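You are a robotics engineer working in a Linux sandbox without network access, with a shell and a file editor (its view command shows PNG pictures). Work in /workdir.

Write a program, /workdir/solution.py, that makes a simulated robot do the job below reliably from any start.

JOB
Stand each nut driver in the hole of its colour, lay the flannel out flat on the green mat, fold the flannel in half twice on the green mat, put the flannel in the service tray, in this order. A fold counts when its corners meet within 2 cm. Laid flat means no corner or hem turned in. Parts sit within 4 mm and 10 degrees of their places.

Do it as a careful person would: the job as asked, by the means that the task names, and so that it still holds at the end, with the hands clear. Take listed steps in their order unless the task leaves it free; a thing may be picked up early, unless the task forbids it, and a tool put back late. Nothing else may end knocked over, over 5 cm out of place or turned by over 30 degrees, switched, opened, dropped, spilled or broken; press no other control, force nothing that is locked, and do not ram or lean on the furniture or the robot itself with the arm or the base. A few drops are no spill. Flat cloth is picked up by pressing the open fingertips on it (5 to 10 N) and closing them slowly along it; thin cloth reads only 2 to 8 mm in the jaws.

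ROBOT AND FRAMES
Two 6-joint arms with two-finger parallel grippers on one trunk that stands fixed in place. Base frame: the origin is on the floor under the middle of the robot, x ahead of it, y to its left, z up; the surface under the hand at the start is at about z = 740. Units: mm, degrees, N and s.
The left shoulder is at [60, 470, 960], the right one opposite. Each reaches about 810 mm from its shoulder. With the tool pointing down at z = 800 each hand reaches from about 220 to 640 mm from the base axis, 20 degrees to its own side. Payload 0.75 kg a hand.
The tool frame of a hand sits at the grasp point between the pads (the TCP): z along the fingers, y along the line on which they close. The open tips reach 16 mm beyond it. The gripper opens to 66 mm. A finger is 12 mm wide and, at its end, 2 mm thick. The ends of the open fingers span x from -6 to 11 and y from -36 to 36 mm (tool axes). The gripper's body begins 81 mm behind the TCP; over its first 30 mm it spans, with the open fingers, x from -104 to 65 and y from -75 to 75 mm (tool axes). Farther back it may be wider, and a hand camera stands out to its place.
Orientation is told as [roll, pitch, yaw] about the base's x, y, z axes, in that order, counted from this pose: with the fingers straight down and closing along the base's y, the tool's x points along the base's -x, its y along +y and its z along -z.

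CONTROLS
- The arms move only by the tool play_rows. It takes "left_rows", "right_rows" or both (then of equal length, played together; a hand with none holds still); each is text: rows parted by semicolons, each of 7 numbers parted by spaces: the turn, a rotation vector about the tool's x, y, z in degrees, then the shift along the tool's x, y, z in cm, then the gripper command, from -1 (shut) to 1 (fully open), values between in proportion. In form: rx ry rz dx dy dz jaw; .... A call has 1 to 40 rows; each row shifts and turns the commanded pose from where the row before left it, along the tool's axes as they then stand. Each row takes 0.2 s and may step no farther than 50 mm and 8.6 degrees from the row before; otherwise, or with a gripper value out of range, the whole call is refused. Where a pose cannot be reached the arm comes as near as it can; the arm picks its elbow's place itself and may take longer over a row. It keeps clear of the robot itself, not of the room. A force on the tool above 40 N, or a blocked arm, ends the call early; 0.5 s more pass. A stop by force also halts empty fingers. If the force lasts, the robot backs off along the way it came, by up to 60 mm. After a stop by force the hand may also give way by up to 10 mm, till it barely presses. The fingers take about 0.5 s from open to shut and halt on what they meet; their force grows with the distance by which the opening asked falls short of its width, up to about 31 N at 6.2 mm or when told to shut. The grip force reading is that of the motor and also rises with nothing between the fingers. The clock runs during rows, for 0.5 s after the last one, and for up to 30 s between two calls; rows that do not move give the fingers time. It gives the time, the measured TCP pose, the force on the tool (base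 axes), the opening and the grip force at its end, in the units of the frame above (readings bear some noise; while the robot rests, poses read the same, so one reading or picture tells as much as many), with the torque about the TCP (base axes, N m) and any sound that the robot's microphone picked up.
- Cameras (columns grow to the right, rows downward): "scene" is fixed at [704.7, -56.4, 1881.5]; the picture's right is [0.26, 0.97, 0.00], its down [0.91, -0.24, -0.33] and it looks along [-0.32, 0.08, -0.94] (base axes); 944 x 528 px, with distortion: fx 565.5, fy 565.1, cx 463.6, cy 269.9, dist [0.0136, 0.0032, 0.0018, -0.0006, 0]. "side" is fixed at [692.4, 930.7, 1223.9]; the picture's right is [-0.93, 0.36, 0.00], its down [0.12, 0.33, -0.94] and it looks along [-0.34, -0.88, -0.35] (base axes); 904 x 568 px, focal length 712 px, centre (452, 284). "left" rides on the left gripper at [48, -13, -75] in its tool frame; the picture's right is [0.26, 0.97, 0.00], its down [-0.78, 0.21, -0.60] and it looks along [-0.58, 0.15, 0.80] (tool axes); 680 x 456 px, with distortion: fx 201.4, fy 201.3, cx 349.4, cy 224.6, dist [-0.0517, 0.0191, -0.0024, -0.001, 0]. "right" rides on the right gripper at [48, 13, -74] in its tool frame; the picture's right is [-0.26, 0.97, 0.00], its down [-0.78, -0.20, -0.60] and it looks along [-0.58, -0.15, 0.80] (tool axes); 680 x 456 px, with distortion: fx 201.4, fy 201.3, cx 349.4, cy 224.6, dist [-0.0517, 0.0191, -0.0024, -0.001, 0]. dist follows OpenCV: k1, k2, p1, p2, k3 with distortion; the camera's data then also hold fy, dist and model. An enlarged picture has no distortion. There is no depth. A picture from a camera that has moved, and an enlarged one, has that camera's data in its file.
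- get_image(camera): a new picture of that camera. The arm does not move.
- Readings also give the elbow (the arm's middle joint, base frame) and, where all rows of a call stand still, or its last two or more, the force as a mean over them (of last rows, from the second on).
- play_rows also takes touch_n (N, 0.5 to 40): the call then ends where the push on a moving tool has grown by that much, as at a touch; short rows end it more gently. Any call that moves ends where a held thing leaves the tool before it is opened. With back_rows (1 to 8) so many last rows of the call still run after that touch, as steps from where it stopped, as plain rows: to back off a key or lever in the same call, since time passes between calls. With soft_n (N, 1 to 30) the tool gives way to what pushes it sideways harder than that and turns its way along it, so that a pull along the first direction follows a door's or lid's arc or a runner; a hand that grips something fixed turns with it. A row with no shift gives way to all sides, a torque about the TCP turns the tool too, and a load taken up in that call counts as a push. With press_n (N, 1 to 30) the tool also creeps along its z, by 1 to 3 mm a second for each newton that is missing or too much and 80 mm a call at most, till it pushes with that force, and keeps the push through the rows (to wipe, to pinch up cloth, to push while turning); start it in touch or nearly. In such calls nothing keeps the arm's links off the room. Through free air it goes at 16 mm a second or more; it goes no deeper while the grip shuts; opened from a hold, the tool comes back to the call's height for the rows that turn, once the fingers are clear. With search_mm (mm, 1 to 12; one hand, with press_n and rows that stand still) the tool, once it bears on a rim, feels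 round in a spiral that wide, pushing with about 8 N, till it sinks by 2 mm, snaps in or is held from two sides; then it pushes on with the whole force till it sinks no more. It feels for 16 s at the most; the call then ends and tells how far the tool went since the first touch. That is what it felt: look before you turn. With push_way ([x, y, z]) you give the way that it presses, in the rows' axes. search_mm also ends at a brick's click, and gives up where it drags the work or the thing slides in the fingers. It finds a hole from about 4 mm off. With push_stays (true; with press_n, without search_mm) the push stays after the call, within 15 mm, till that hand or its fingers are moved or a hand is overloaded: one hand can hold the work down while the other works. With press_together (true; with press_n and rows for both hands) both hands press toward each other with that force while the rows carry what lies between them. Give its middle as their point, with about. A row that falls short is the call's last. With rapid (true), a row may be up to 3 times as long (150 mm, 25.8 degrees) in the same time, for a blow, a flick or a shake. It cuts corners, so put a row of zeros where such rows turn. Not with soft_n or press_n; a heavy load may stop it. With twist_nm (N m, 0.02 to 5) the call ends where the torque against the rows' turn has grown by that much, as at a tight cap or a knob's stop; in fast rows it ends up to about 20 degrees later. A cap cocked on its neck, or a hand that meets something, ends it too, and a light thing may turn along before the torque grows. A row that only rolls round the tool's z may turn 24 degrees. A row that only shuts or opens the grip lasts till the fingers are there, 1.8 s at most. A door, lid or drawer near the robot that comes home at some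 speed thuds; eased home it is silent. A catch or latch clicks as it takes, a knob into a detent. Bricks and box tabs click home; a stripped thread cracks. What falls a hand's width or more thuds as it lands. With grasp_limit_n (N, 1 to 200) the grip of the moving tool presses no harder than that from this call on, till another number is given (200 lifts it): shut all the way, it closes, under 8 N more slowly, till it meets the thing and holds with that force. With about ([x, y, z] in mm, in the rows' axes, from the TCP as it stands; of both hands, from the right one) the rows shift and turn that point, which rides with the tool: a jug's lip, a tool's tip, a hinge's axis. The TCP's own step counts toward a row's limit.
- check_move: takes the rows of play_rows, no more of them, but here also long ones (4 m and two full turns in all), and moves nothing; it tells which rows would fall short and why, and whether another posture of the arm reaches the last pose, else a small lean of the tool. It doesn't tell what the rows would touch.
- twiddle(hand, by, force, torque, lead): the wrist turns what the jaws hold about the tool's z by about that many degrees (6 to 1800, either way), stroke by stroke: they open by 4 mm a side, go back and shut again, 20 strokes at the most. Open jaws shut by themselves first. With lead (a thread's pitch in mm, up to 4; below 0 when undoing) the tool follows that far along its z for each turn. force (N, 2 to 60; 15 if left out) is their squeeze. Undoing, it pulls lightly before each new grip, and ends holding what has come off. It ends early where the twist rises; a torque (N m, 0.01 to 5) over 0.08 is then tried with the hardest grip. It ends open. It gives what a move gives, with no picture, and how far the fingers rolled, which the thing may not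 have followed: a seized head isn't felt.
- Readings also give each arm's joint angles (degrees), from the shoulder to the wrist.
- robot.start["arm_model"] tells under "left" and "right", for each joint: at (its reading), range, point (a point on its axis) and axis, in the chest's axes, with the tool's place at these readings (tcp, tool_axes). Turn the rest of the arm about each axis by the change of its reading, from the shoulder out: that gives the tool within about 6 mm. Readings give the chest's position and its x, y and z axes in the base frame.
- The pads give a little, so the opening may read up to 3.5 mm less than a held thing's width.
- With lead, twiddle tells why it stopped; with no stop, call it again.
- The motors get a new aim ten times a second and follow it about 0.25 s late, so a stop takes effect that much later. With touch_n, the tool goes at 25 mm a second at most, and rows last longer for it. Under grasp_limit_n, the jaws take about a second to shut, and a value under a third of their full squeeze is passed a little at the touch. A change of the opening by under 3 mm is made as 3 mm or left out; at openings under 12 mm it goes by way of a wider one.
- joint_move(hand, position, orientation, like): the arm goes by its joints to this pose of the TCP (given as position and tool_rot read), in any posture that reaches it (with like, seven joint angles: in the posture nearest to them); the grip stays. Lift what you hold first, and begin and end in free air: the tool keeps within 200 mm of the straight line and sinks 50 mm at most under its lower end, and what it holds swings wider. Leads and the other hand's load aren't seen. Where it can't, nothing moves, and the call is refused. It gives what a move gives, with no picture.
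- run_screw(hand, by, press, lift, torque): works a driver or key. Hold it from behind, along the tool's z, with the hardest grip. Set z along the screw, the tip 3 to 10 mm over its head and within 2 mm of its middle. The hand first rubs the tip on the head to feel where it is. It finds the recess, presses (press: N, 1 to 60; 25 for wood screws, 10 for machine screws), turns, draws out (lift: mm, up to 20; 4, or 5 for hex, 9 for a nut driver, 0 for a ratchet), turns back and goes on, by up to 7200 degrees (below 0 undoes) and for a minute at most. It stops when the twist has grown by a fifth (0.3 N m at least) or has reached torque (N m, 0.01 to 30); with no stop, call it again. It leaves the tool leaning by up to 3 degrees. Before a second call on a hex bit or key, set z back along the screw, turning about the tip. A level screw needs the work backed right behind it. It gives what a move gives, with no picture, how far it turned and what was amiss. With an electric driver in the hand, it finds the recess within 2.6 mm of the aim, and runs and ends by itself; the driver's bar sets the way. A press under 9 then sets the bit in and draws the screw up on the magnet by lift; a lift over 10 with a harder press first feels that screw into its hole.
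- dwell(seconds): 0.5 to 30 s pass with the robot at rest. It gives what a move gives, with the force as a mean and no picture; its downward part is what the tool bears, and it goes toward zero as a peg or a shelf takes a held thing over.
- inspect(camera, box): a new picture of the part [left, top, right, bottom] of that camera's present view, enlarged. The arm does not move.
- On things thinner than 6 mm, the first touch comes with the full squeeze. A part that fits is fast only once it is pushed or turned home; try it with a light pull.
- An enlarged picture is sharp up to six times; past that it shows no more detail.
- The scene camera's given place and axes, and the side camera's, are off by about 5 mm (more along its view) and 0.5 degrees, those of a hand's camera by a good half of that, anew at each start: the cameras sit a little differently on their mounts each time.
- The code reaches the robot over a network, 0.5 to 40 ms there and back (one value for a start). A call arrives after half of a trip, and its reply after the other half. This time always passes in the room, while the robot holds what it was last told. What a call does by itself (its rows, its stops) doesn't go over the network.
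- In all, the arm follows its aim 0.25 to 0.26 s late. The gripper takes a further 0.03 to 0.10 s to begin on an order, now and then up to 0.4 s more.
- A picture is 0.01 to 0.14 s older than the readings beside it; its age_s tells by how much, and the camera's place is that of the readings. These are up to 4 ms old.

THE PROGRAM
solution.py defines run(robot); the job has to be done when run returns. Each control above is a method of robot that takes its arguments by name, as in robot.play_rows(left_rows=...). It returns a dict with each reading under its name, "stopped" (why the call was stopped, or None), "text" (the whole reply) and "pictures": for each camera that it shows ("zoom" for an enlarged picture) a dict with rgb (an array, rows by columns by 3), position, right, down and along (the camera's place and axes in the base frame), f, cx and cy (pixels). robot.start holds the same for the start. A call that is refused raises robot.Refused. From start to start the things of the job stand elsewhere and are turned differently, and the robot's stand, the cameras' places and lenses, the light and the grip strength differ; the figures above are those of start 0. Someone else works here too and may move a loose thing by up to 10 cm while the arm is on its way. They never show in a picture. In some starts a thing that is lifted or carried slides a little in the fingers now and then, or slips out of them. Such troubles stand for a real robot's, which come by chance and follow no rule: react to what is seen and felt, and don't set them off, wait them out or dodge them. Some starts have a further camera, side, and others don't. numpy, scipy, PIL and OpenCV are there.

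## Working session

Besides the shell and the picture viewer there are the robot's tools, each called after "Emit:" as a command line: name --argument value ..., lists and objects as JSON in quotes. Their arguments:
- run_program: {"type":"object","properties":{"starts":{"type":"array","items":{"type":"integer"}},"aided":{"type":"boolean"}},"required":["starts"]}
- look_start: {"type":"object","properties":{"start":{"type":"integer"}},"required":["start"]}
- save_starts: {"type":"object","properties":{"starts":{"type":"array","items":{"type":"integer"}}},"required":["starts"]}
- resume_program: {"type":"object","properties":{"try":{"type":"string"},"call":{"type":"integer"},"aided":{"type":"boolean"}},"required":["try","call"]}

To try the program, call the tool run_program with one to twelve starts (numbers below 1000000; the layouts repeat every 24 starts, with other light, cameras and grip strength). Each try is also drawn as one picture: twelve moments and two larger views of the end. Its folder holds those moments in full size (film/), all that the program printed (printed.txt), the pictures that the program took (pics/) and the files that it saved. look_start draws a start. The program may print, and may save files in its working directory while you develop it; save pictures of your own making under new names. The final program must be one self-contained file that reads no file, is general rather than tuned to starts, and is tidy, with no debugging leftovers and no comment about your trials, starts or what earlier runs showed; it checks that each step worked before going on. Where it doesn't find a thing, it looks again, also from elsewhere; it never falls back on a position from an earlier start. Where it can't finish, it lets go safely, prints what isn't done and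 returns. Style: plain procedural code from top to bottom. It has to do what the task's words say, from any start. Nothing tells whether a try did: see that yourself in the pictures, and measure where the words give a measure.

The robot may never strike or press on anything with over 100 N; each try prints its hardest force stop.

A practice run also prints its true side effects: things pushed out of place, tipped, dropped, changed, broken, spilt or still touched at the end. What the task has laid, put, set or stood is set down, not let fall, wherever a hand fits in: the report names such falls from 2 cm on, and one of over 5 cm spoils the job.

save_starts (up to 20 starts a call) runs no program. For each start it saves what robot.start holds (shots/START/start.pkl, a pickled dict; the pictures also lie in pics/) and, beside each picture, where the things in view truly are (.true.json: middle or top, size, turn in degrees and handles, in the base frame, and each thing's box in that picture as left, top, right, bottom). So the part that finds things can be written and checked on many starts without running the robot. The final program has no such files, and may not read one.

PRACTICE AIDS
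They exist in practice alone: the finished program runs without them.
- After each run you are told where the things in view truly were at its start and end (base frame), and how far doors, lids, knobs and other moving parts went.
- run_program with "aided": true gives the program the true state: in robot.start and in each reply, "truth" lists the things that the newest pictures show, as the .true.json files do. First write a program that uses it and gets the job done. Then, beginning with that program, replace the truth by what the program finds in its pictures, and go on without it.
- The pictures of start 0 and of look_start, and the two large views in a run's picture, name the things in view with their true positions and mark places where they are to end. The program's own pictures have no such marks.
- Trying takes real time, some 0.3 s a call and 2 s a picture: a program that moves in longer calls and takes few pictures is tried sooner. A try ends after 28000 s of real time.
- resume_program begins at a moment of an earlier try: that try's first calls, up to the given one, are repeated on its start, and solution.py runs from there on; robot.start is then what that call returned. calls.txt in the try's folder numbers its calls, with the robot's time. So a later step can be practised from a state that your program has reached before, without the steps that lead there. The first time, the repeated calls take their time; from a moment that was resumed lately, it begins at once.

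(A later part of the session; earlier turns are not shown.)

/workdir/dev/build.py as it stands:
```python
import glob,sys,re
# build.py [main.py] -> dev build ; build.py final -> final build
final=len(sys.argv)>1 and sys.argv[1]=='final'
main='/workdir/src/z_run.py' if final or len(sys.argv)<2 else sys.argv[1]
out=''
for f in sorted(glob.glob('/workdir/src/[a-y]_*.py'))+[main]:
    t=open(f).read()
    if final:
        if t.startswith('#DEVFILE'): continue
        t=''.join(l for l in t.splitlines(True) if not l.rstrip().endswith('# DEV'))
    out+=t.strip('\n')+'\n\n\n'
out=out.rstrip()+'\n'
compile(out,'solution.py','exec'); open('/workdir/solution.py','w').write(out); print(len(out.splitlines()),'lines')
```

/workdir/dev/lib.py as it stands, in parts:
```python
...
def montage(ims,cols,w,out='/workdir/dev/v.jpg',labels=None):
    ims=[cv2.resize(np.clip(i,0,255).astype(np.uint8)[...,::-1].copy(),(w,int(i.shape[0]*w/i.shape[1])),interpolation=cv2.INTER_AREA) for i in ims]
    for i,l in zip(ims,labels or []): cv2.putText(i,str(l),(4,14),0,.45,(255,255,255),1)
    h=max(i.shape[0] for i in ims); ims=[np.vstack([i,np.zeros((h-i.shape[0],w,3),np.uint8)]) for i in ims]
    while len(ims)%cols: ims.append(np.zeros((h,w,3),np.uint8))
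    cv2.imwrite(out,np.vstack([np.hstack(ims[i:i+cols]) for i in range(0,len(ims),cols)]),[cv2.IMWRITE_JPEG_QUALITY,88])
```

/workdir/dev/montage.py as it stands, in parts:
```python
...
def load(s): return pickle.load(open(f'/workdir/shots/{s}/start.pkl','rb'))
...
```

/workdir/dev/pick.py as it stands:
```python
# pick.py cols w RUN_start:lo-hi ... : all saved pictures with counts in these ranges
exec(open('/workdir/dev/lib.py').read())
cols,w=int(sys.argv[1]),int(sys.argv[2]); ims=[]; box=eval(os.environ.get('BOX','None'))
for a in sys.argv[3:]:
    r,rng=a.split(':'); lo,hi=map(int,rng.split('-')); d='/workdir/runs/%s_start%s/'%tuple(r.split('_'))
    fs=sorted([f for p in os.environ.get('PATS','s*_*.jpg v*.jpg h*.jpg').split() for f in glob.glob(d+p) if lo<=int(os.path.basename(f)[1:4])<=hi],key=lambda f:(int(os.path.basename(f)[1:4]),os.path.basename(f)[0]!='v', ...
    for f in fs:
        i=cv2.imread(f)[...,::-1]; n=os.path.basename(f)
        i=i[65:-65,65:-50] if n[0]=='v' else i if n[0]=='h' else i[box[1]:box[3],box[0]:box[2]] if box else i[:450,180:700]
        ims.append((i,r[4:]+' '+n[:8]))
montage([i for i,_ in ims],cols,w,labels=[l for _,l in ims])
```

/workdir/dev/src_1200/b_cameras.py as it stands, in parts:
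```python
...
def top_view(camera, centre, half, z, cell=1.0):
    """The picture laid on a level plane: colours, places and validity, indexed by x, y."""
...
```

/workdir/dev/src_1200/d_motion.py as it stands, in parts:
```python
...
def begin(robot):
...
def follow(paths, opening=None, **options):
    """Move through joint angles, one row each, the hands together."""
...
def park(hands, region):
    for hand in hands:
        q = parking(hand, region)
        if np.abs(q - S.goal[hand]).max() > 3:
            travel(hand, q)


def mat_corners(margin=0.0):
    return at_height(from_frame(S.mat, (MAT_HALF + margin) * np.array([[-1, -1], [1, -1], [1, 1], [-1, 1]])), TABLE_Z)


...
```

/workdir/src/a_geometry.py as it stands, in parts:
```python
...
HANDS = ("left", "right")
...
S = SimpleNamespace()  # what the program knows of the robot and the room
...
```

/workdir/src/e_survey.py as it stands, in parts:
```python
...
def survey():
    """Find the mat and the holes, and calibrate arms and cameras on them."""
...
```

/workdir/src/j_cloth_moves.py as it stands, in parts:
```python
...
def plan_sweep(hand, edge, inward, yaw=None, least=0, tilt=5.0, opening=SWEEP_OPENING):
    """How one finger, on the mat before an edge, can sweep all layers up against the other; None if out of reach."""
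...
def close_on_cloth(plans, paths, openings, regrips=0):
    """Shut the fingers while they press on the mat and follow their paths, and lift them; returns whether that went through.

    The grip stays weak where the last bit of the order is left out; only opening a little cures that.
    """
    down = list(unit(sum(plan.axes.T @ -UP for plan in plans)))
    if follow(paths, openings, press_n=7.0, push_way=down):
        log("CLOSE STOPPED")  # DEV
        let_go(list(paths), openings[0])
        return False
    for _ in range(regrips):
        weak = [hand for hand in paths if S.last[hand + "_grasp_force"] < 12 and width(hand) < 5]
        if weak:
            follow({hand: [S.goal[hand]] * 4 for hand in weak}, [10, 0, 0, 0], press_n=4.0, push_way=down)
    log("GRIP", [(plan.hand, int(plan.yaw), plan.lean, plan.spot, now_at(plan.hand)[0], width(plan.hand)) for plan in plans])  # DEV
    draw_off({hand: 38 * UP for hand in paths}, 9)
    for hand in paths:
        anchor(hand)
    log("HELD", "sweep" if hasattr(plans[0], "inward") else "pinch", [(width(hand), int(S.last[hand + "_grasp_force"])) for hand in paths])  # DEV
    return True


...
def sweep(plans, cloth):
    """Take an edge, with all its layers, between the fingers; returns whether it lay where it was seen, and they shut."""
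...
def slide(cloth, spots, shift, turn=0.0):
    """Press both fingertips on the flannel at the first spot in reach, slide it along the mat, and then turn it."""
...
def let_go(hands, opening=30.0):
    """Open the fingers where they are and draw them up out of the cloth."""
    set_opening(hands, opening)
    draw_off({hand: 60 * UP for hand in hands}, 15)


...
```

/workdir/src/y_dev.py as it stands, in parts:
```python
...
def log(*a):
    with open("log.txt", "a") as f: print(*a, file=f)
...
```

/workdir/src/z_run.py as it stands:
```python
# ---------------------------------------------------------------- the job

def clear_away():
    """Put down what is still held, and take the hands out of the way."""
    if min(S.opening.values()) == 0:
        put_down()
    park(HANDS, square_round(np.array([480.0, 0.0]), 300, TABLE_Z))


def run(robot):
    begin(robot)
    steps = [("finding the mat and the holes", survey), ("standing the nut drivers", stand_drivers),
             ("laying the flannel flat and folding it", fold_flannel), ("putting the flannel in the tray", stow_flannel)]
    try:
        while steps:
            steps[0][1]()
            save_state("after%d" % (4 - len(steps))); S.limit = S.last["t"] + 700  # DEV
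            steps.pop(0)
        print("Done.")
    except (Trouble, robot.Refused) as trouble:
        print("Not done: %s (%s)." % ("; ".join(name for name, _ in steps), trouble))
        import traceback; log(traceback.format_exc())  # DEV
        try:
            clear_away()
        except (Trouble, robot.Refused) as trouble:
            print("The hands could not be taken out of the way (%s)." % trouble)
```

View /workdir/dev/v.jpg

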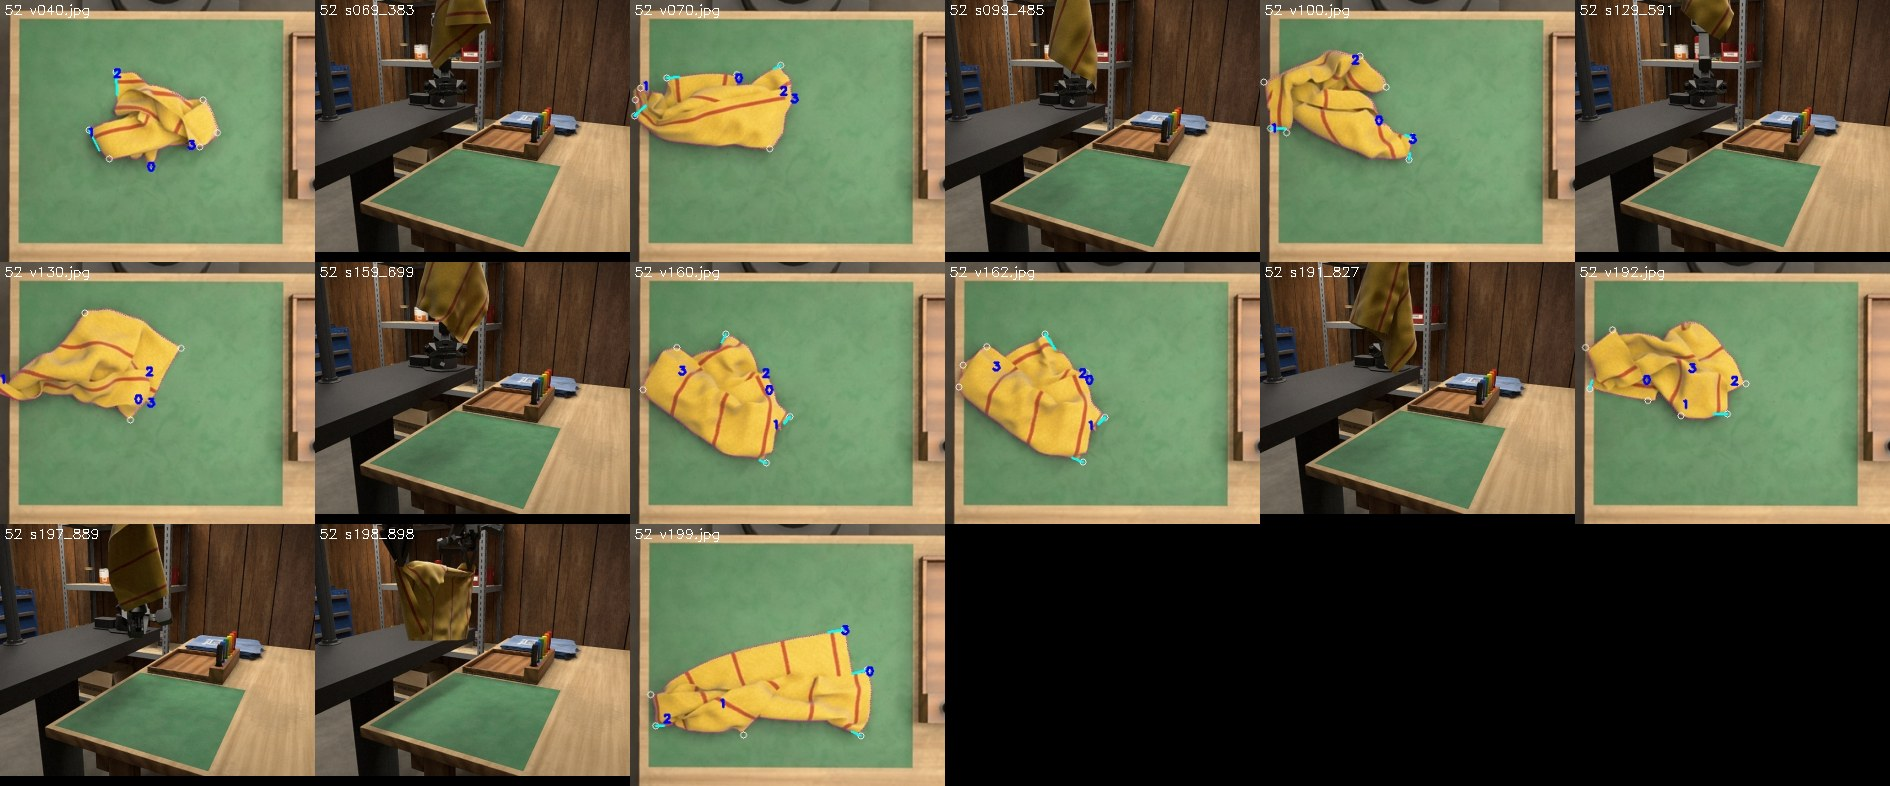

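```bash
cd /workdir; awk '/STATE flat/{f=1} f' runs/091_start48/log.txt | grep -a "GAPS\|ROLL\|HELD\|TIPS\|SIDES\|FOLDED\|turn\|TURNED\|beyond\|lead edge\|DEPTHS" | cut -c1-200 | head -60; PATS='h*.jpg v*.jpg' python3 dev/pick.py 6 315 091_48:103-119
```

```text
HELD sweep [(2.2, 33), (2.2, 33)]
TIPS [ 2 23 16] [  0 -15   1] [2.2, 2.2]
lead edge left [270.3  27.4] 83.39999999999999 0 [  0.   0. -10.]
lead edge right [ 267.4 -306.5] 83.39999999999999 0 [  0.   0. -10.]
lead edge left [233.3  27.4] 139.0 0 [  0.   0. -10.]
lead edge right [ 233.9 -306.6] 139.0 0 [  0.   0. -10.]
beyond 56.89316289564549 139.0
lead edge left [233.3  27.4] 195.8931628956455 0 [  0.   0. -10.]
lead edge right [ 233.9 -306.6] 195.8931628956455 0 [  0.   0. -10.]
beyond 10.690681962141689 195.8931628956455
lead edge left [233.3  27.4] 206.5838448577872 0 [  0.   0. -10.]
lead edge right [ 233.9 -306.6] 206.5838448577872 0 [  0.   0. -10.]
beyond -2.674168680590789 206.5838448577872
lead edge left [238.3  16.9] 143.0 0 [  0.   0. -10.]
lead edge right [ 238.3 -317.2] 143.0 0 [  0.   0. -10.]
lead edge left [275.   12.9] 110 0 [  0.   0. -10.]
lead edge right [ 281.4 -321.1] 110 0 [  0.   0. -10.]
lead edge left [321.7  12.6] 66 0 [-1.7 -0.  -9.8]
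lead edge right [ 329.8 -321.4] 66 0 [-1.7 -0.  -9.8]
DEPTHS [  0   0   0   0   0   0   0   0 164 164 165 163 165 166 166 166   0   0   0   0   0   0]
ROLL [164.8 164.8] [33. 33.]
GAPS1 high [-63, -10, 81] [-79, 8, 64] 3d 103
lead edge left [353.7  13.4] 30 0 [-3.4 -0.1 -9.4]
lead edge right [ 361.8 -320.6] 30 0 [-3.4 -0.1 -9.4]
lead edge left [363.7  13.6] 19 0 [-3.4 -0.1 -9.4]
lead edge right [ 371.8 -320.3] 19 0 [-3.4 -0.1 -9.4]
GAPS1 lowered [-18, -11, 32] [-39, 8, 17] 3d 43
GAPS1 released [4, -8, 3] [-20, 10, 26] 3d 34
GAPS1 patted [5, -7, 1] [-22, 10, 22] 3d 32
SIDES [401.9 164.  389.4 161.5]
DEPTHS [166 165 165 163 164 164 165 164 166 164 166 166 165 166 168 168 167 168 168 166 166 166]
FOLDED? [401.9 164.  389.4 161.5] [164.1 167.2] share 0.509
turn [317.1 -30.8] [330.4 -40.2] -86.84526243927625 86.95202019657768
GAPS1 turned [0, -7, 2] [-18, 13, 22] 3d 31
TURNED [[-132, 186], [-202, 34], [178, -82], [216, 84]]
STATE turned t 843.1
turn [342.8 -41.7] [330.4 -40.2] -16.669429312891904 16.776187070193316
GAPS1 turned [3, -7, 2] [-20, 8, 22] 3d 31
TURNED [[-169, 166], [-185, 2], [210, -4], [205, 162]]
STATE turned t 874.0
turn [335.8 -47.1] [330.4 -40.2] -0.665782415769557 0.7725401730709507
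      TEXT left joints allow a turn about the tool's z of: [80.0, -220.0] right joints allow a turn about the tool's z of: [140.0, -80.0] stops so far: 1, the hardest at 40 N stopped in row 6 (right h
      TEXT left joints allow a turn about the tool's z of: [60.0, -220.0] right joints allow a turn about the tool's z of: [150.0, -70.0] stops so far: 2, the hardest at 47 N stopped in row 6 (right h
      TEXT left joints allow a turn about the tool's z of: [70.0, -130.0] right joints allow a turn about the tool's z of: [160.0, -70.0] stops so far: 3, the hardest at 47 N stopped in row 6 (right h
```

View /workdir/dev/v.jpg

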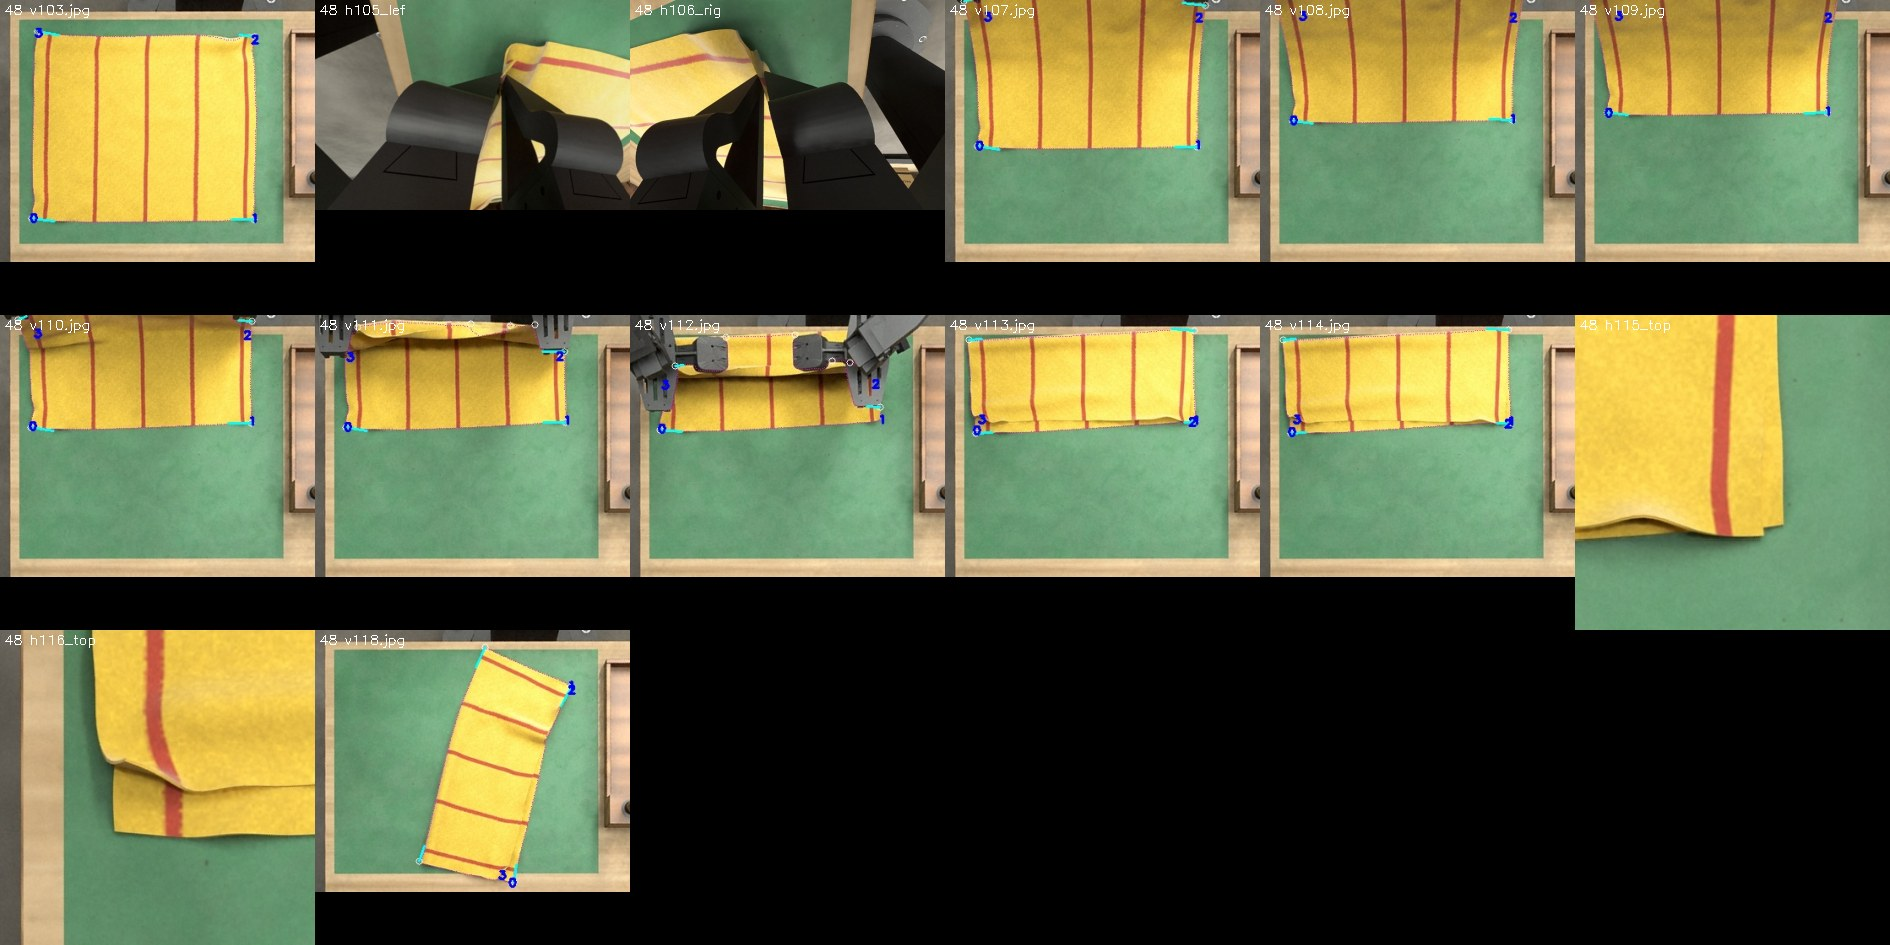

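```bash
cd /workdir; cp -r src dev/src_1320
python3 - <<'E'
import re
p='src/j_cloth_moves.py'; s=open(p).read()
s=s.replace("if follow(paths, openings, press_n=7.0, push_way=down):","if follow(paths, openings, press_n=getattr(S, 'press', 7.0), push_way=down):")
open(p,'w').write(s)
E
cat > dev/m_tmp.py <<'E'
def run(robot):
    global lies_as_before
    begin(robot); survey(); lies_as_before = lambda cloth: True
    park(HANDS, mat_corners(10))
    def trial(tag, edge, yaw, least, press, tilt):
        S.press = press
        plan = plan_sweep("right", np.array(edge, float), 0.0, yaw, least, tilt)
        log("TRIAL", tag, press, tilt, plan and plan.lean)
        if plan:
            ok = sweep([plan], None); log("RESULT", tag, press, tilt, ok)
            let_go(["right"])
    x0 = S.mat[0] - 200
    for tag, edge, yaw, least in (("near", [x0 + 45, -413], None, 0), ("fold2", [x0 + 16, -110], 90, 32)):
        for press, tilt in ((7, 5), (4, 5), (2, 5), (7, 2), (4, 2)):
            trial(tag, edge, yaw, least, press, tilt)
E
python3 dev/build.py dev/m_tmp.py
```

```text
2432 lines
```

Emit:
run_program --starts '[68,50,54]' --aided true

```text
start 68: the program ran to its end; ended at 220 s after 132 calls; force stops 1, the hardest at 42 N; side effects: none; picture: runs/092_start68/film.png
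truly, at the start (base frame, mm): service tray middle [413.0, 132.0, 769.0], turned -90.0 degrees; red nut driver middle [394.0, 63.0, 756.0], turned -90.0 degrees; orange nut driver middle [393.0, 247.0, 756.0], turned -90.0 degrees; yellow nut driver middle [393.0, 17.0, 756.0], turned -90.0 degrees; green nut driver middle [393.0, 155.0, 756.0], turned -90.0 degrees; blue nut driver middle [394.0, 201.0, 756.0], turned -90.0 degrees; black nut driver middle [393.0, 109.0, 756.0], turned -90.0 degrees; flannel middle [436.0, -191.0, 760.0], its own corners [[512.0, -189.0, 749.0], [458.0, -301.0, 748.0], [345.0, -271.0, 741.0], [474.0, -127.0, 742.0]], 18% lying open; green mat top [440.0, -278.0, 740.0], turned -90.0 degrees; service tray top [392.0, 132.0, 746.0], turned -90.0 degrees
truly, at the end (base frame, mm): service tray middle [413.0, 132.0, 769.0], turned -90.0 degrees; red nut driver middle [394.0, 63.0, 756.0], turned -90.0 degrees; orange nut driver middle [393.0, 247.0, 756.0], turned -90.0 degrees; yellow nut driver middle [393.0, 17.0, 756.0], turned -90.0 degrees; green nut driver middle [393.0, 155.0, 756.0], turned -90.0 degrees; blue nut driver middle [394.0, 201.0, 756.0], turned -90.0 degrees; black nut driver middle [393.0, 109.0, 756.0], turned -90.0 degrees; flannel middle [436.0, -191.0, 760.0], its own corners [[512.0, -189.0, 749.0], [458.0, -301.0, 748.0], [345.0, -271.0, 741.0], [474.0, -127.0, 742.0]], 18% lying open; green mat top [440.0, -278.0, 740.0], turned -90.0 degrees; service tray top [392.0, 132.0, 746.0], turned -90.0 degrees; folded blue work t-shirt middle [464.0, 471.0, 769.0], turned -89.0 degrees; folded blue work t-shirt middle [481.0, 476.0, 749.0], turned -91.0 degrees

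start 50: the program ran to its end; ended at 213 s after 129 calls; force stops 1, the hardest at 44 N; side effects: none; picture: runs/092_start50/film.png
truly, at the start (base frame, mm): service tray middle [413.0, 82.0, 769.0], turned -90.0 degrees; red nut driver middle [394.0, 13.0, 756.0], turned -90.0 degrees; orange nut driver middle [393.0, 197.0, 756.0], turned -90.0 degrees; yellow nut driver middle [393.0, -33.0, 756.0], turned -90.0 degrees; green nut driver middle [393.0, 105.0, 756.0], turned -90.0 degrees; blue nut driver middle [394.0, 151.0, 756.0], turned -90.0 degrees; black nut driver middle [393.0, 59.0, 756.0], turned -90.0 degrees; flannel middle [466.0, -285.0, 764.0], its own corners [[543.0, -294.0, 741.0], [452.0, -400.0, 742.0], [355.0, -336.0, 741.0], [515.0, -232.0, 742.0]], 19% lying open; green mat top [440.0, -328.0, 740.0], turned -90.0 degrees; service tray top [392.0, 82.0, 746.0], turned -90.0 degrees; folded blue work t-shirt middle [464.0, 421.0, 769.0], turned -89.0 degrees; folded blue work t-shirt middle [481.0, 426.0, 749.0], turned -91.0 degrees
truly, at the end (base frame, mm): service tray middle [413.0, 82.0, 769.0], turned -90.0 degrees; red nut driver middle [394.0, 13.0, 756.0], turned -90.0 degrees; orange nut driver middle [393.0, 197.0, 756.0], turned -90.0 degrees; yellow nut driver middle [393.0, -33.0, 756.0], turned -90.0 degrees; green nut driver middle [393.0, 105.0, 756.0], turned -90.0 degrees; blue nut driver middle [394.0, 151.0, 756.0], turned -90.0 degrees; black nut driver middle [393.0, 59.0, 756.0], turned -90.0 degrees; flannel middle [466.0, -285.0, 764.0], its own corners [[543.0, -294.0, 741.0], [452.0, -400.0, 742.0], [355.0, -336.0, 741.0], [515.0, -232.0, 742.0]], 19% lying open; green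 mat top [440.0, -328.0, 740.0], turned -90.0 degrees; service tray top [392.0, 82.0, 746.0], turned -90.0 degrees; folded blue work t-shirt middle [464.0, 421.0, 769.0], turned -89.0 degrees; folded blue work t-shirt middle [481.0, 426.0, 749.0], turned -91.0 degrees

start 54: the program ran to its end; ended at 212 s after 120 calls; force stops 0; side effects: none; picture: runs/092_start54/film.png
truly, at the start (base frame, mm): service tray middle [413.0, 182.0, 769.0], turned -90.0 degrees; red nut driver middle [393.0, 113.0, 756.0], turned -90.0 degrees; orange nut driver middle [393.0, 297.0, 756.0], turned -90.0 degrees; yellow nut driver middle [393.0, 67.0, 756.0], turned -90.0 degrees; green nut driver middle [393.0, 205.0, 756.0], turned -90.0 degrees; blue nut driver middle [394.0, 251.0, 756.0], turned -90.0 degrees; black nut driver middle [393.0, 159.0, 756.0], turned -90.0 degrees; flannel middle [441.0, -161.0, 761.0], its own corners [[517.0, -167.0, 753.0], [447.0, -267.0, 744.0], [343.0, -223.0, 741.0], [506.0, -54.0, 741.0]], 19% lying open; green mat top [440.0, -228.0, 740.0], turned -90.0 degrees; service tray top [392.0, 182.0, 746.0], turned -90.0 degrees
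truly, at the end (base frame, mm): service tray middle [413.0, 182.0, 769.0], turned -90.0 degrees; red nut driver middle [393.0, 113.0, 756.0], turned -90.0 degrees; orange nut driver middle [393.0, 297.0, 756.0], turned -90.0 degrees; yellow nut driver middle [393.0, 67.0, 756.0], turned -90.0 degrees; green nut driver middle [393.0, 205.0, 756.0], turned -90.0 degrees; blue nut driver middle [394.0, 251.0, 756.0], turned -90.0 degrees; black nut driver middle [393.0, 159.0, 756.0], turned -90.0 degrees; flannel middle [441.0, -161.0, 761.0], its own corners [[517.0, -167.0, 753.0], [447.0, -267.0, 744.0], [343.0, -223.0, 741.0], [506.0, -54.0, 741.0]], 19% lying open; service tray top [392.0, 182.0, 746.0], turned -90.0 degrees; folded blue work t-shirt middle [463.0, 521.0, 769.0], turned -89.0 degrees; folded blue work t-shirt middle [480.0, 526.0, 749.0], turned -91.0 degrees
```

```bash
cd /workdir; for s in 68 50 54; do echo == $s; grep -a -B1 "press_n': [0-9]" runs/092_start$s/log.txt | grep -a "n6 \|n14" | cut -c14-175; done
```

```text
== 68
 n6  | r [ 306.1 -413.2  744.7] e[ 0.7 -0.2  0.7] q[ 14  13 146  -1  17 -70] F[2 1 3] w44.0 g0 
 n14 {'press_n': 7} | r [ 325.9 -412.2  739.8] e[-1.5  0.8 -4.2] q[ 14  15 146 -14  11 -57] F[-3  0 14] w0.0 g24 
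 n6  | r [ 306.  -413.9  744.4] e[ 0.6 -0.9  0.4] q[ 14  13 146  -2  17 -68] F[ 1 -2  3] w44.0 g0 
 n14 {'press_n': 4} | r [ 327.6 -411.8  739.9] e[ 0.1  1.2 -4.1] q[ 14  15 145 -14  11 -57] F[ 1 -1  9] w0.0 g26 
 n6  | r [ 305.7 -413.1  743.8] e[ 0.3 -0.1 -0.2] q[ 14  13 145  -1  18 -69] F[ 2 -1  3] w44.0 g0 
 n14 {'press_n': 2} | r [ 326.7 -411.2  740.8] e[-0.7  1.8 -3.3] q[ 14  15 146 -12  10 -58] F[3 1 2] w0.0 g25 
 n6  | r [ 305.3 -412.   743.1] e[-0.2  1.  -0.9] q[ 13  14 143   2  21 -73] F[1 1 3] w44.0 g0 
 n14 {'press_n': 7} | r [ 297.8 -412.2  739.7] e[-29.7   0.8  -4.3] q[ 14  15 143   2  23 -73] F[0 1 6] w31.6 g1 stopped in row 7 (right hand): the force on the t
 n6  | r [ 306.1 -412.4  743.8] e[ 0.7  0.6 -0.2] q[ 13  14 143   2  22 -73] F[0 1 3] w44.3 g0 
 n14 {'press_n': 4} | r [ 329.1 -412.   742.1] e[ 1.6  1.  -1.9] q[ 14  15 143  -6  15 -66] F[0 0 3] w0.0 g23 
 n6  | r [ 278.4 -108.6  744.7] e[2.  1.4 0.7] q[ 50  27 128 -69 -16  36] F[-4 -4  8] w44.0 g0 
 n14 {'press_n': 7} | r [ 299.1 -108.1  742.4] e[ 0.7  1.9 -1.6] q[ 50  28 126 -62 -13  26] F[ 1 -1  8] w0.0 g24 
 n6  | r [ 276.8 -108.4  744.6] e[0.4 1.6 0.6] q[ 50  27 128 -68 -16  36] F[-5 -7  8] w44.0 g0 
 n14 {'press_n': 4} | r [ 298.7 -109.1  742.3] e[ 0.3  0.9 -1.7] q[ 50  28 127 -58 -13  22] F[-4 -7 17] w0.0 g26 
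 n6  | r [ 277.4 -107.3  745.9] e[0.9 2.7 1.9] q[ 50  27 128 -70 -16  37] F[-4 -4  5] w44.0 g0 
 n14 {'press_n': 2} | r [ 298.2 -108.9  742.6] e[-0.2  1.1 -1.4] q[ 50  28 126 -61 -12  25] F[1 0 2] w0.0 g26 
 n6  | r [ 277.9 -107.   744.3] e[1.4 3.  0.3] q[  49   28  126   98   20 -131] F[-3 -3  4] w44.0 g0 
 n14 {'press_n': 7} | r [ 296.2 -106.2  742.4] e[-2.2  3.8 -1.6] q[  49   29  125  105   16 -140] F[2 4 3] w0.0 g24 
 n6  | r [ 277.5 -109.1  743.3] e[ 1.   0.9 -0.7] q[  49   28  126   99   20 -131] F[-4 -5  6] w44.0 g0 
 n14 {'press_n': 4} | r [ 299.5 -109.4  742.1] e[ 1.   0.6 -1.9] q[  48   29  125  107   16 -142] F[-4 -7 15] w0.0 g26 
== 50
 n6  | r [ 304.3 -413.7  745.2] e[ 1.6 -0.7  1.2] q[ 15  12 146  -3  16 -67] F[2 0 3] w44.0 g0 
 n14 {'press_n': 7} | r [ 298.4 -413.8  741.6] e[-26.3  -0.8  -2.4] q[ 16  13 146  -4  17 -66] F[0 1 4] w35.5 g0 stopped in row 6 (right hand): the force on the t
 n6  | r [ 303.8 -412.4  744.1] e[1.1 0.6 0.1] q[ 15  13 147  -3  16 -67] F[2 1 3] w44.5 g0 
 n14 {'press_n': 4} | r [ 325.8 -413.4  740.1] e[ 1.1 -0.4 -3.9] q[ 15  14 147 -15   9 -55] F[ 2 -1  6] w0.0 g24 
 n6  | r [ 303.6 -412.1  743.9] e[ 1.   0.9 -0.1] q[ 15  13 146  -2  16 -69] F[2 1 3] w44.0 g0 
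 n14 {'press_n': 2} | r [ 325.6 -413.1  741. ] e[ 0.9 -0.1 -3. ] q[ 15  14 146 -14   9 -56] F[1 0 2] w0.0 g24 
 n6  | r [ 303.7 -412.6  742.8] e[ 1.   0.4 -1.2] q[ 14  14 144   1  20 -71] F[1 1 4] w44.0 g0 
 n14 {'press_n': 7} | r [ 320.9 -412.3  740. ] e[-3.8  0.7 -4. ] q[ 15  15 144  -6  14 -65] F[-3  3  6] w0.0 g23 
 n6  | r [ 303.8 -412.5  743.6] e[ 1.1  0.5 -0.4] q[ 14  14 144   1  20 -71] F[1 1 3] w44.0 g0 
 n14 {'press_n': 4} | r [ 326.6 -413.4  742.2] e[ 1.9 -0.4 -1.8] q[ 14  14 144  -6  14 -65] F[ 2 -1  4] w0.0 g26 
 n6  | r [ 274.7 -107.7  744.3] e[1.  2.3 0.3] q[ 51  27 129 -69 -17  38] F[-4 -5  8] w44.0 g0 
 n14 {'press_n': 7} | r [ 294.  -106.3  741.9] e[-1.7  3.7 -2.1] q[ 51  28 127 -61 -14  26] F[1 3 1] w0.0 g23 
 n6  | r [ 274.7 -108.3  744.3] e[1.  1.7 0.3] q[ 51  27 129 -68 -17  37] F[-5 -5  9] w44.0 g0 
 n14 {'press_n': 4} | r [ 297.  -109.   742.1] e[ 1.4  1.  -1.9] q[ 51  28 127 -59 -14  24] F[-4 -7 15] w0.0 g23 
 n6  | r [ 274.6 -108.5  744.2] e[0.9 1.5 0.2] q[ 51  27 128 -70 -17  38] F[-4 -7  9] w44.2 g1 
 n14 {'press_n': 2} | r [ 296.7 -110.4  742.1] e[ 1.1 -0.4 -1.9] q[ 51  28 127 -61 -13  26] F[1 0 2] w0.0 g25 
 n6  | r [ 275.4 -109.8  743.1] e[ 1.7  0.2 -0.9] q[  50   27  127   99   19 -131] F[-5 -6  7] w44.0 g0 
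 n14 {'press_n': 7} | r [ 291.7 -106.5  742. ] e[-4.   3.5 -2. ] q[  50   28  126  104   15 -138] F[0 1 6] w0.0 g24 
 n6  | r [ 273.3 -110.4  743.4] e[-0.4 -0.4 -0.6] q[  50   27  127   98   19 -129] F[-4 -4  5] w44.0 g0 
 n14 {'press_n': 4} | r [ 296.7 -109.8  742.1] e[ 1.   0.2 -1.9] q[  49   28  126  107   15 -141] F[-1 -4 10] w0.0 g26 
== 54
 n6  | r [ 302.2 -414.7  744.7] e[ 0.6 -1.7  0.7] q[ 17  13 147 -10  16 -67] F[2 0 4] w44.1 g0 
 n14 {'press_n': 7} | r [ 324.  -413.5  740.5] e[ 0.5 -0.5 -3.5] q[ 17  15 146 -23   9 -55] F[-5  0 19] w0.0 g23 
 n6  | r [ 300.8 -414.4  743.8] e[-0.8 -1.4 -0.2] q[ 17  13 146  -8  16 -69] F[ 0 -2  4] w44.1 g0 
 n14 {'press_n': 4} | r [ 324.7 -413.3  742.1] e[ 1.1 -0.3 -1.9] q[ 16  14 146 -19   9 -59] F[ 1 -1  4] w0.0 g23 
 n6  | r [ 301.6 -414.3  743.1] e[ 0.  -1.3 -0.9] q[ 17  13 146  -9  16 -69] F[1 0 4] w44.1 g0 
 n14 {'press_n': 2} | r [ 323.1 -413.2  742.1] e[-0.4 -0.2 -1.9] q[ 17  14 147 -22   9 -56] F[ 2 -1  3] w0.0 g24 
 n6  | r [ 300.5 -413.1  743.4] e[-1.1 -0.1 -0.6] q[ 16  14 144  -4  20 -74] F[0 1 3] w44.1 g0 
 n14 {'press_n': 7} | r [ 319.4 -413.   740.6] e[-4.2 -0.  -3.4] q[ 16  15 144 -12  14 -66] F[-3  0 12] w0.0 g25 
 n6  | r [ 302.2 -414.7  743.7] e[ 0.6 -1.7 -0.3] q[ 16  14 144  -5  20 -72] F[1 0 2] w44.1 g0 
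 n14 {'press_n': 4} | r [ 323.9 -412.8  742.8] e[ 0.4  0.2 -1.2] q[ 16  15 144 -11  14 -68] F[ 1 -1  4] w0.0 g26 
 n6  | r [ 272.6 -110.3  745.4] e[ 0.  -0.3  1.4] q[ 53  27 129 -73 -17  33] F[ -5 -10  14] w44.4 g1 
 n14 {'press_n': 7} | r [ 295.  -110.4  743. ] e[ 0.5 -0.4 -1. ] q[ 52  28 127 -64 -13  22] F[-3 -7 12] w0.0 g26 
 n6  | r [ 272.4 -110.5  745.5] e[-0.1 -0.5  1.5] q[ 53  27 129 -73 -16  33] F[-3 -6 10] w44.1 g1 
 n14 {'press_n': 4} | r [ 294.1 -109.9  742.9] e[-0.5  0.1 -1.1] q[ 52  28 127 -64 -13  22] F[-4 -8 11] w0.0 g23 
 n6  | r [ 272.9 -110.3  745.3] e[ 0.3 -0.3  1.3] q[ 53  27 128 -74 -17  35] F[-4 -5  9] w44.1 g0 
 n14 {'press_n': 2} | r [ 294.1 -110.6  743.9] e[-0.4 -0.6 -0.1] q[ 52  28 127 -66 -13  24] F[0 0 3] w0.0 g25 
 n6  | r [ 272.3 -109.7  743.7] e[-0.3  0.3 -0.3] q[  51   28  127   94   19 -133] F[-3 -4  7] w44.1 g0 
 n14 {'press_n': 7} | r [ 288.7 -106.7  742.4] e[-5.8  3.3 -1.6] q[  52   29  126  101   15 -143] F[-1 -1  8] w0.0 g26 
 n6  | r [ 272.7 -109.4  743.6] e[ 0.1  0.6 -0.4] q[  51   28  127   94   19 -133] F[-3 -2  4] w44.1 g0 
 n14 {'press_n': 4} | r [ 294.5 -109.7  742.7] e[-0.   0.3 -1.3] q[  51   29  125  100   15 -142] F[-2 -4  8] w0.0 g23 
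```

```bash
cd /workdir; cat dev/lib.py | head -40; python3 - <<'E'
exec(open('/workdir/dev/lib.py').read())
ims=[];lab=[]
for s,n in ((54,123),(51,55),(51,59),(62,101),(62,105),(55,53),(50,163),(68,84)):
    d=pickle.load(open('runs/091_start%d/c%03d_scenez.pkl'%(s,n),'rb')); c=d['camera']; c['rgb']=cv2.imdecode(c['rgb'],1)[...,::-1]
    t=[o for o in d['truth'] if o['name']=='flannel' and 'own_corners' in o][0]
    print(s,n,np.array(t['own_corners']).astype(int).tolist(),t.get('top_z'),t.get('lies_open'),{k:v for k,v in t.items() if k not in('own_corners',)}.keys())
    ims.append(top_view(c,d['mat'][:2],240,743,1.0)[0].clip(0,255).astype(np.uint8)); lab.append('%d %d'%(s,n))
montage(ims,4,470,labels=lab)
E
```

```text
import glob, json, sys
import os; os.path.exists("/workdir/dev/v.jpg") and os.remove("/workdir/dev/v.jpg")
for f in sorted(glob.glob('/workdir/src/[a-y]_*.py')): exec(compile(open(f).read(), f, 'exec'))
np.set_printoptions(precision=1, suppress=True, linewidth=200)
def read_pose0(r,h): return np.array(r[h+'_position'],float), Rotation.from_euler('xyz',r[h+'_tool_rot'],degrees=True).as_matrix()@FINGERS_DOWN
def blank(st):
    S.offset={h:np.zeros(6) for h in HANDS}; S.mount={n:np.zeros(6) for n in HANDS+('scene',)}
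    S.scene_place=st['pictures']['scene']['position']; S.tray=None; S.work_centre=np.array([450.,0]); S.holes={}
    S.lens_place={}
    for h in HANDS:
        p,R=read_pose0(st,h); S.lens_place[h]=R.T@(st['pictures'][h]['position']-p)
def truth_of(s):
    tj=json.load(open(f'/workdir/shots/{s}/pics/000_scene.true.json'))['things']
    T=np.array([o for o in tj if o['name']=='service tray' and 'centre' in o][0]['centre']); return T,np.array([T[0]+27,T[1]-410,740.])
def blank(st):
    class R: start=st
    begin(R)

def load_pic(f):
    d=pickle.load(open(f,'rb')); d['camera']['rgb']=np.ascontiguousarray(cv2.imdecode(d['camera']['rgb'],1)[...,::-1])
    S.tray=d['tray']; S.mat=d['mat']; S.holes=d['holes']; return SimpleNamespace(**d)
def montage(ims,cols,w,out='/workdir/dev/v.jpg',labels=None):
    ims=[cv2.resize(np.clip(i,0,255).astype(np.uint8)[...,::-1].copy(),(w,int(i.shape[0]*w/i.shape[1])),interpolation=cv2.INTER_AREA) for i in ims]
    for i,l in zip(ims,labels or []): cv2.putText(i,str(l),(4,14),0,.45,(255,255,255),1)
    h=max(i.shape[0] for i in ims); ims=[np.vstack([i,np.zeros((h-i.shape[0],w,3),np.uint8)]) for i in ims]
    while len(ims)%cols: ims.append(np.zeros((h,w,3),np.uint8))
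    cv2.imwrite(out,np.vstack([np.hstack(ims[i:i+cols]) for i in range(0,len(ims),cols)]),[cv2.IMWRITE_JPEG_QUALITY,88])
54 123 [[547, -416, 741], [574, -31, 741], [272, -30, 747], [277, -419, 745]] 760.0 0.89 dict_keys(['name', 'centre', 'corners', 'top_z', 'lies_open'])
51 55 [[597, 124, 741], [665, -252, 756], [339, -276, 741], [331, 113, 756]] 766.0 0.93 dict_keys(['name', 'centre', 'corners', 'top_z', 'lies_open'])
51 59 [[339, 114, 743], [338, -275, 756], [658, -294, 742], [676, 98, 741]] 756.0 1.0 dict_keys(['name', 'centre', 'corners', 'top_z', 'lies_open'])
62 101 [[591, 187, 748], [561, -203, 747], [265, -170, 741], [257, 215, 741]] 761.0 0.96 dict_keys(['name', 'centre', 'corners', 'top_z', 'lies_open'])
62 105 [[269, 207, 749], [254, -181, 743], [577, -202, 748], [604, 191, 741]] 757.0 0.99 dict_keys(['name', 'centre', 'corners', 'top_z', 'lies_open'])
55 53 [[419, 29, 741], [420, -359, 745], [670, -347, 741], [745, 33, 753]] 760.0 0.94 dict_keys(['name', 'centre', 'corners', 'top_z', 'lies_open'])
50 163 [[252, -115, 752], [256, -494, 741], [588, -498, 748], [576, -106, 757]] 757.0 0.97 dict_keys(['name', 'centre', 'corners', 'top_z', 'lies_open'])
68 84 [[579, -66, 749], [552, -420, 745], [253, -452, 748], [259, -80, 760]] 764.0 0.89 dict_keys(['name', 'centre', 'corners', 'top_z', 'lies_open'])
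```

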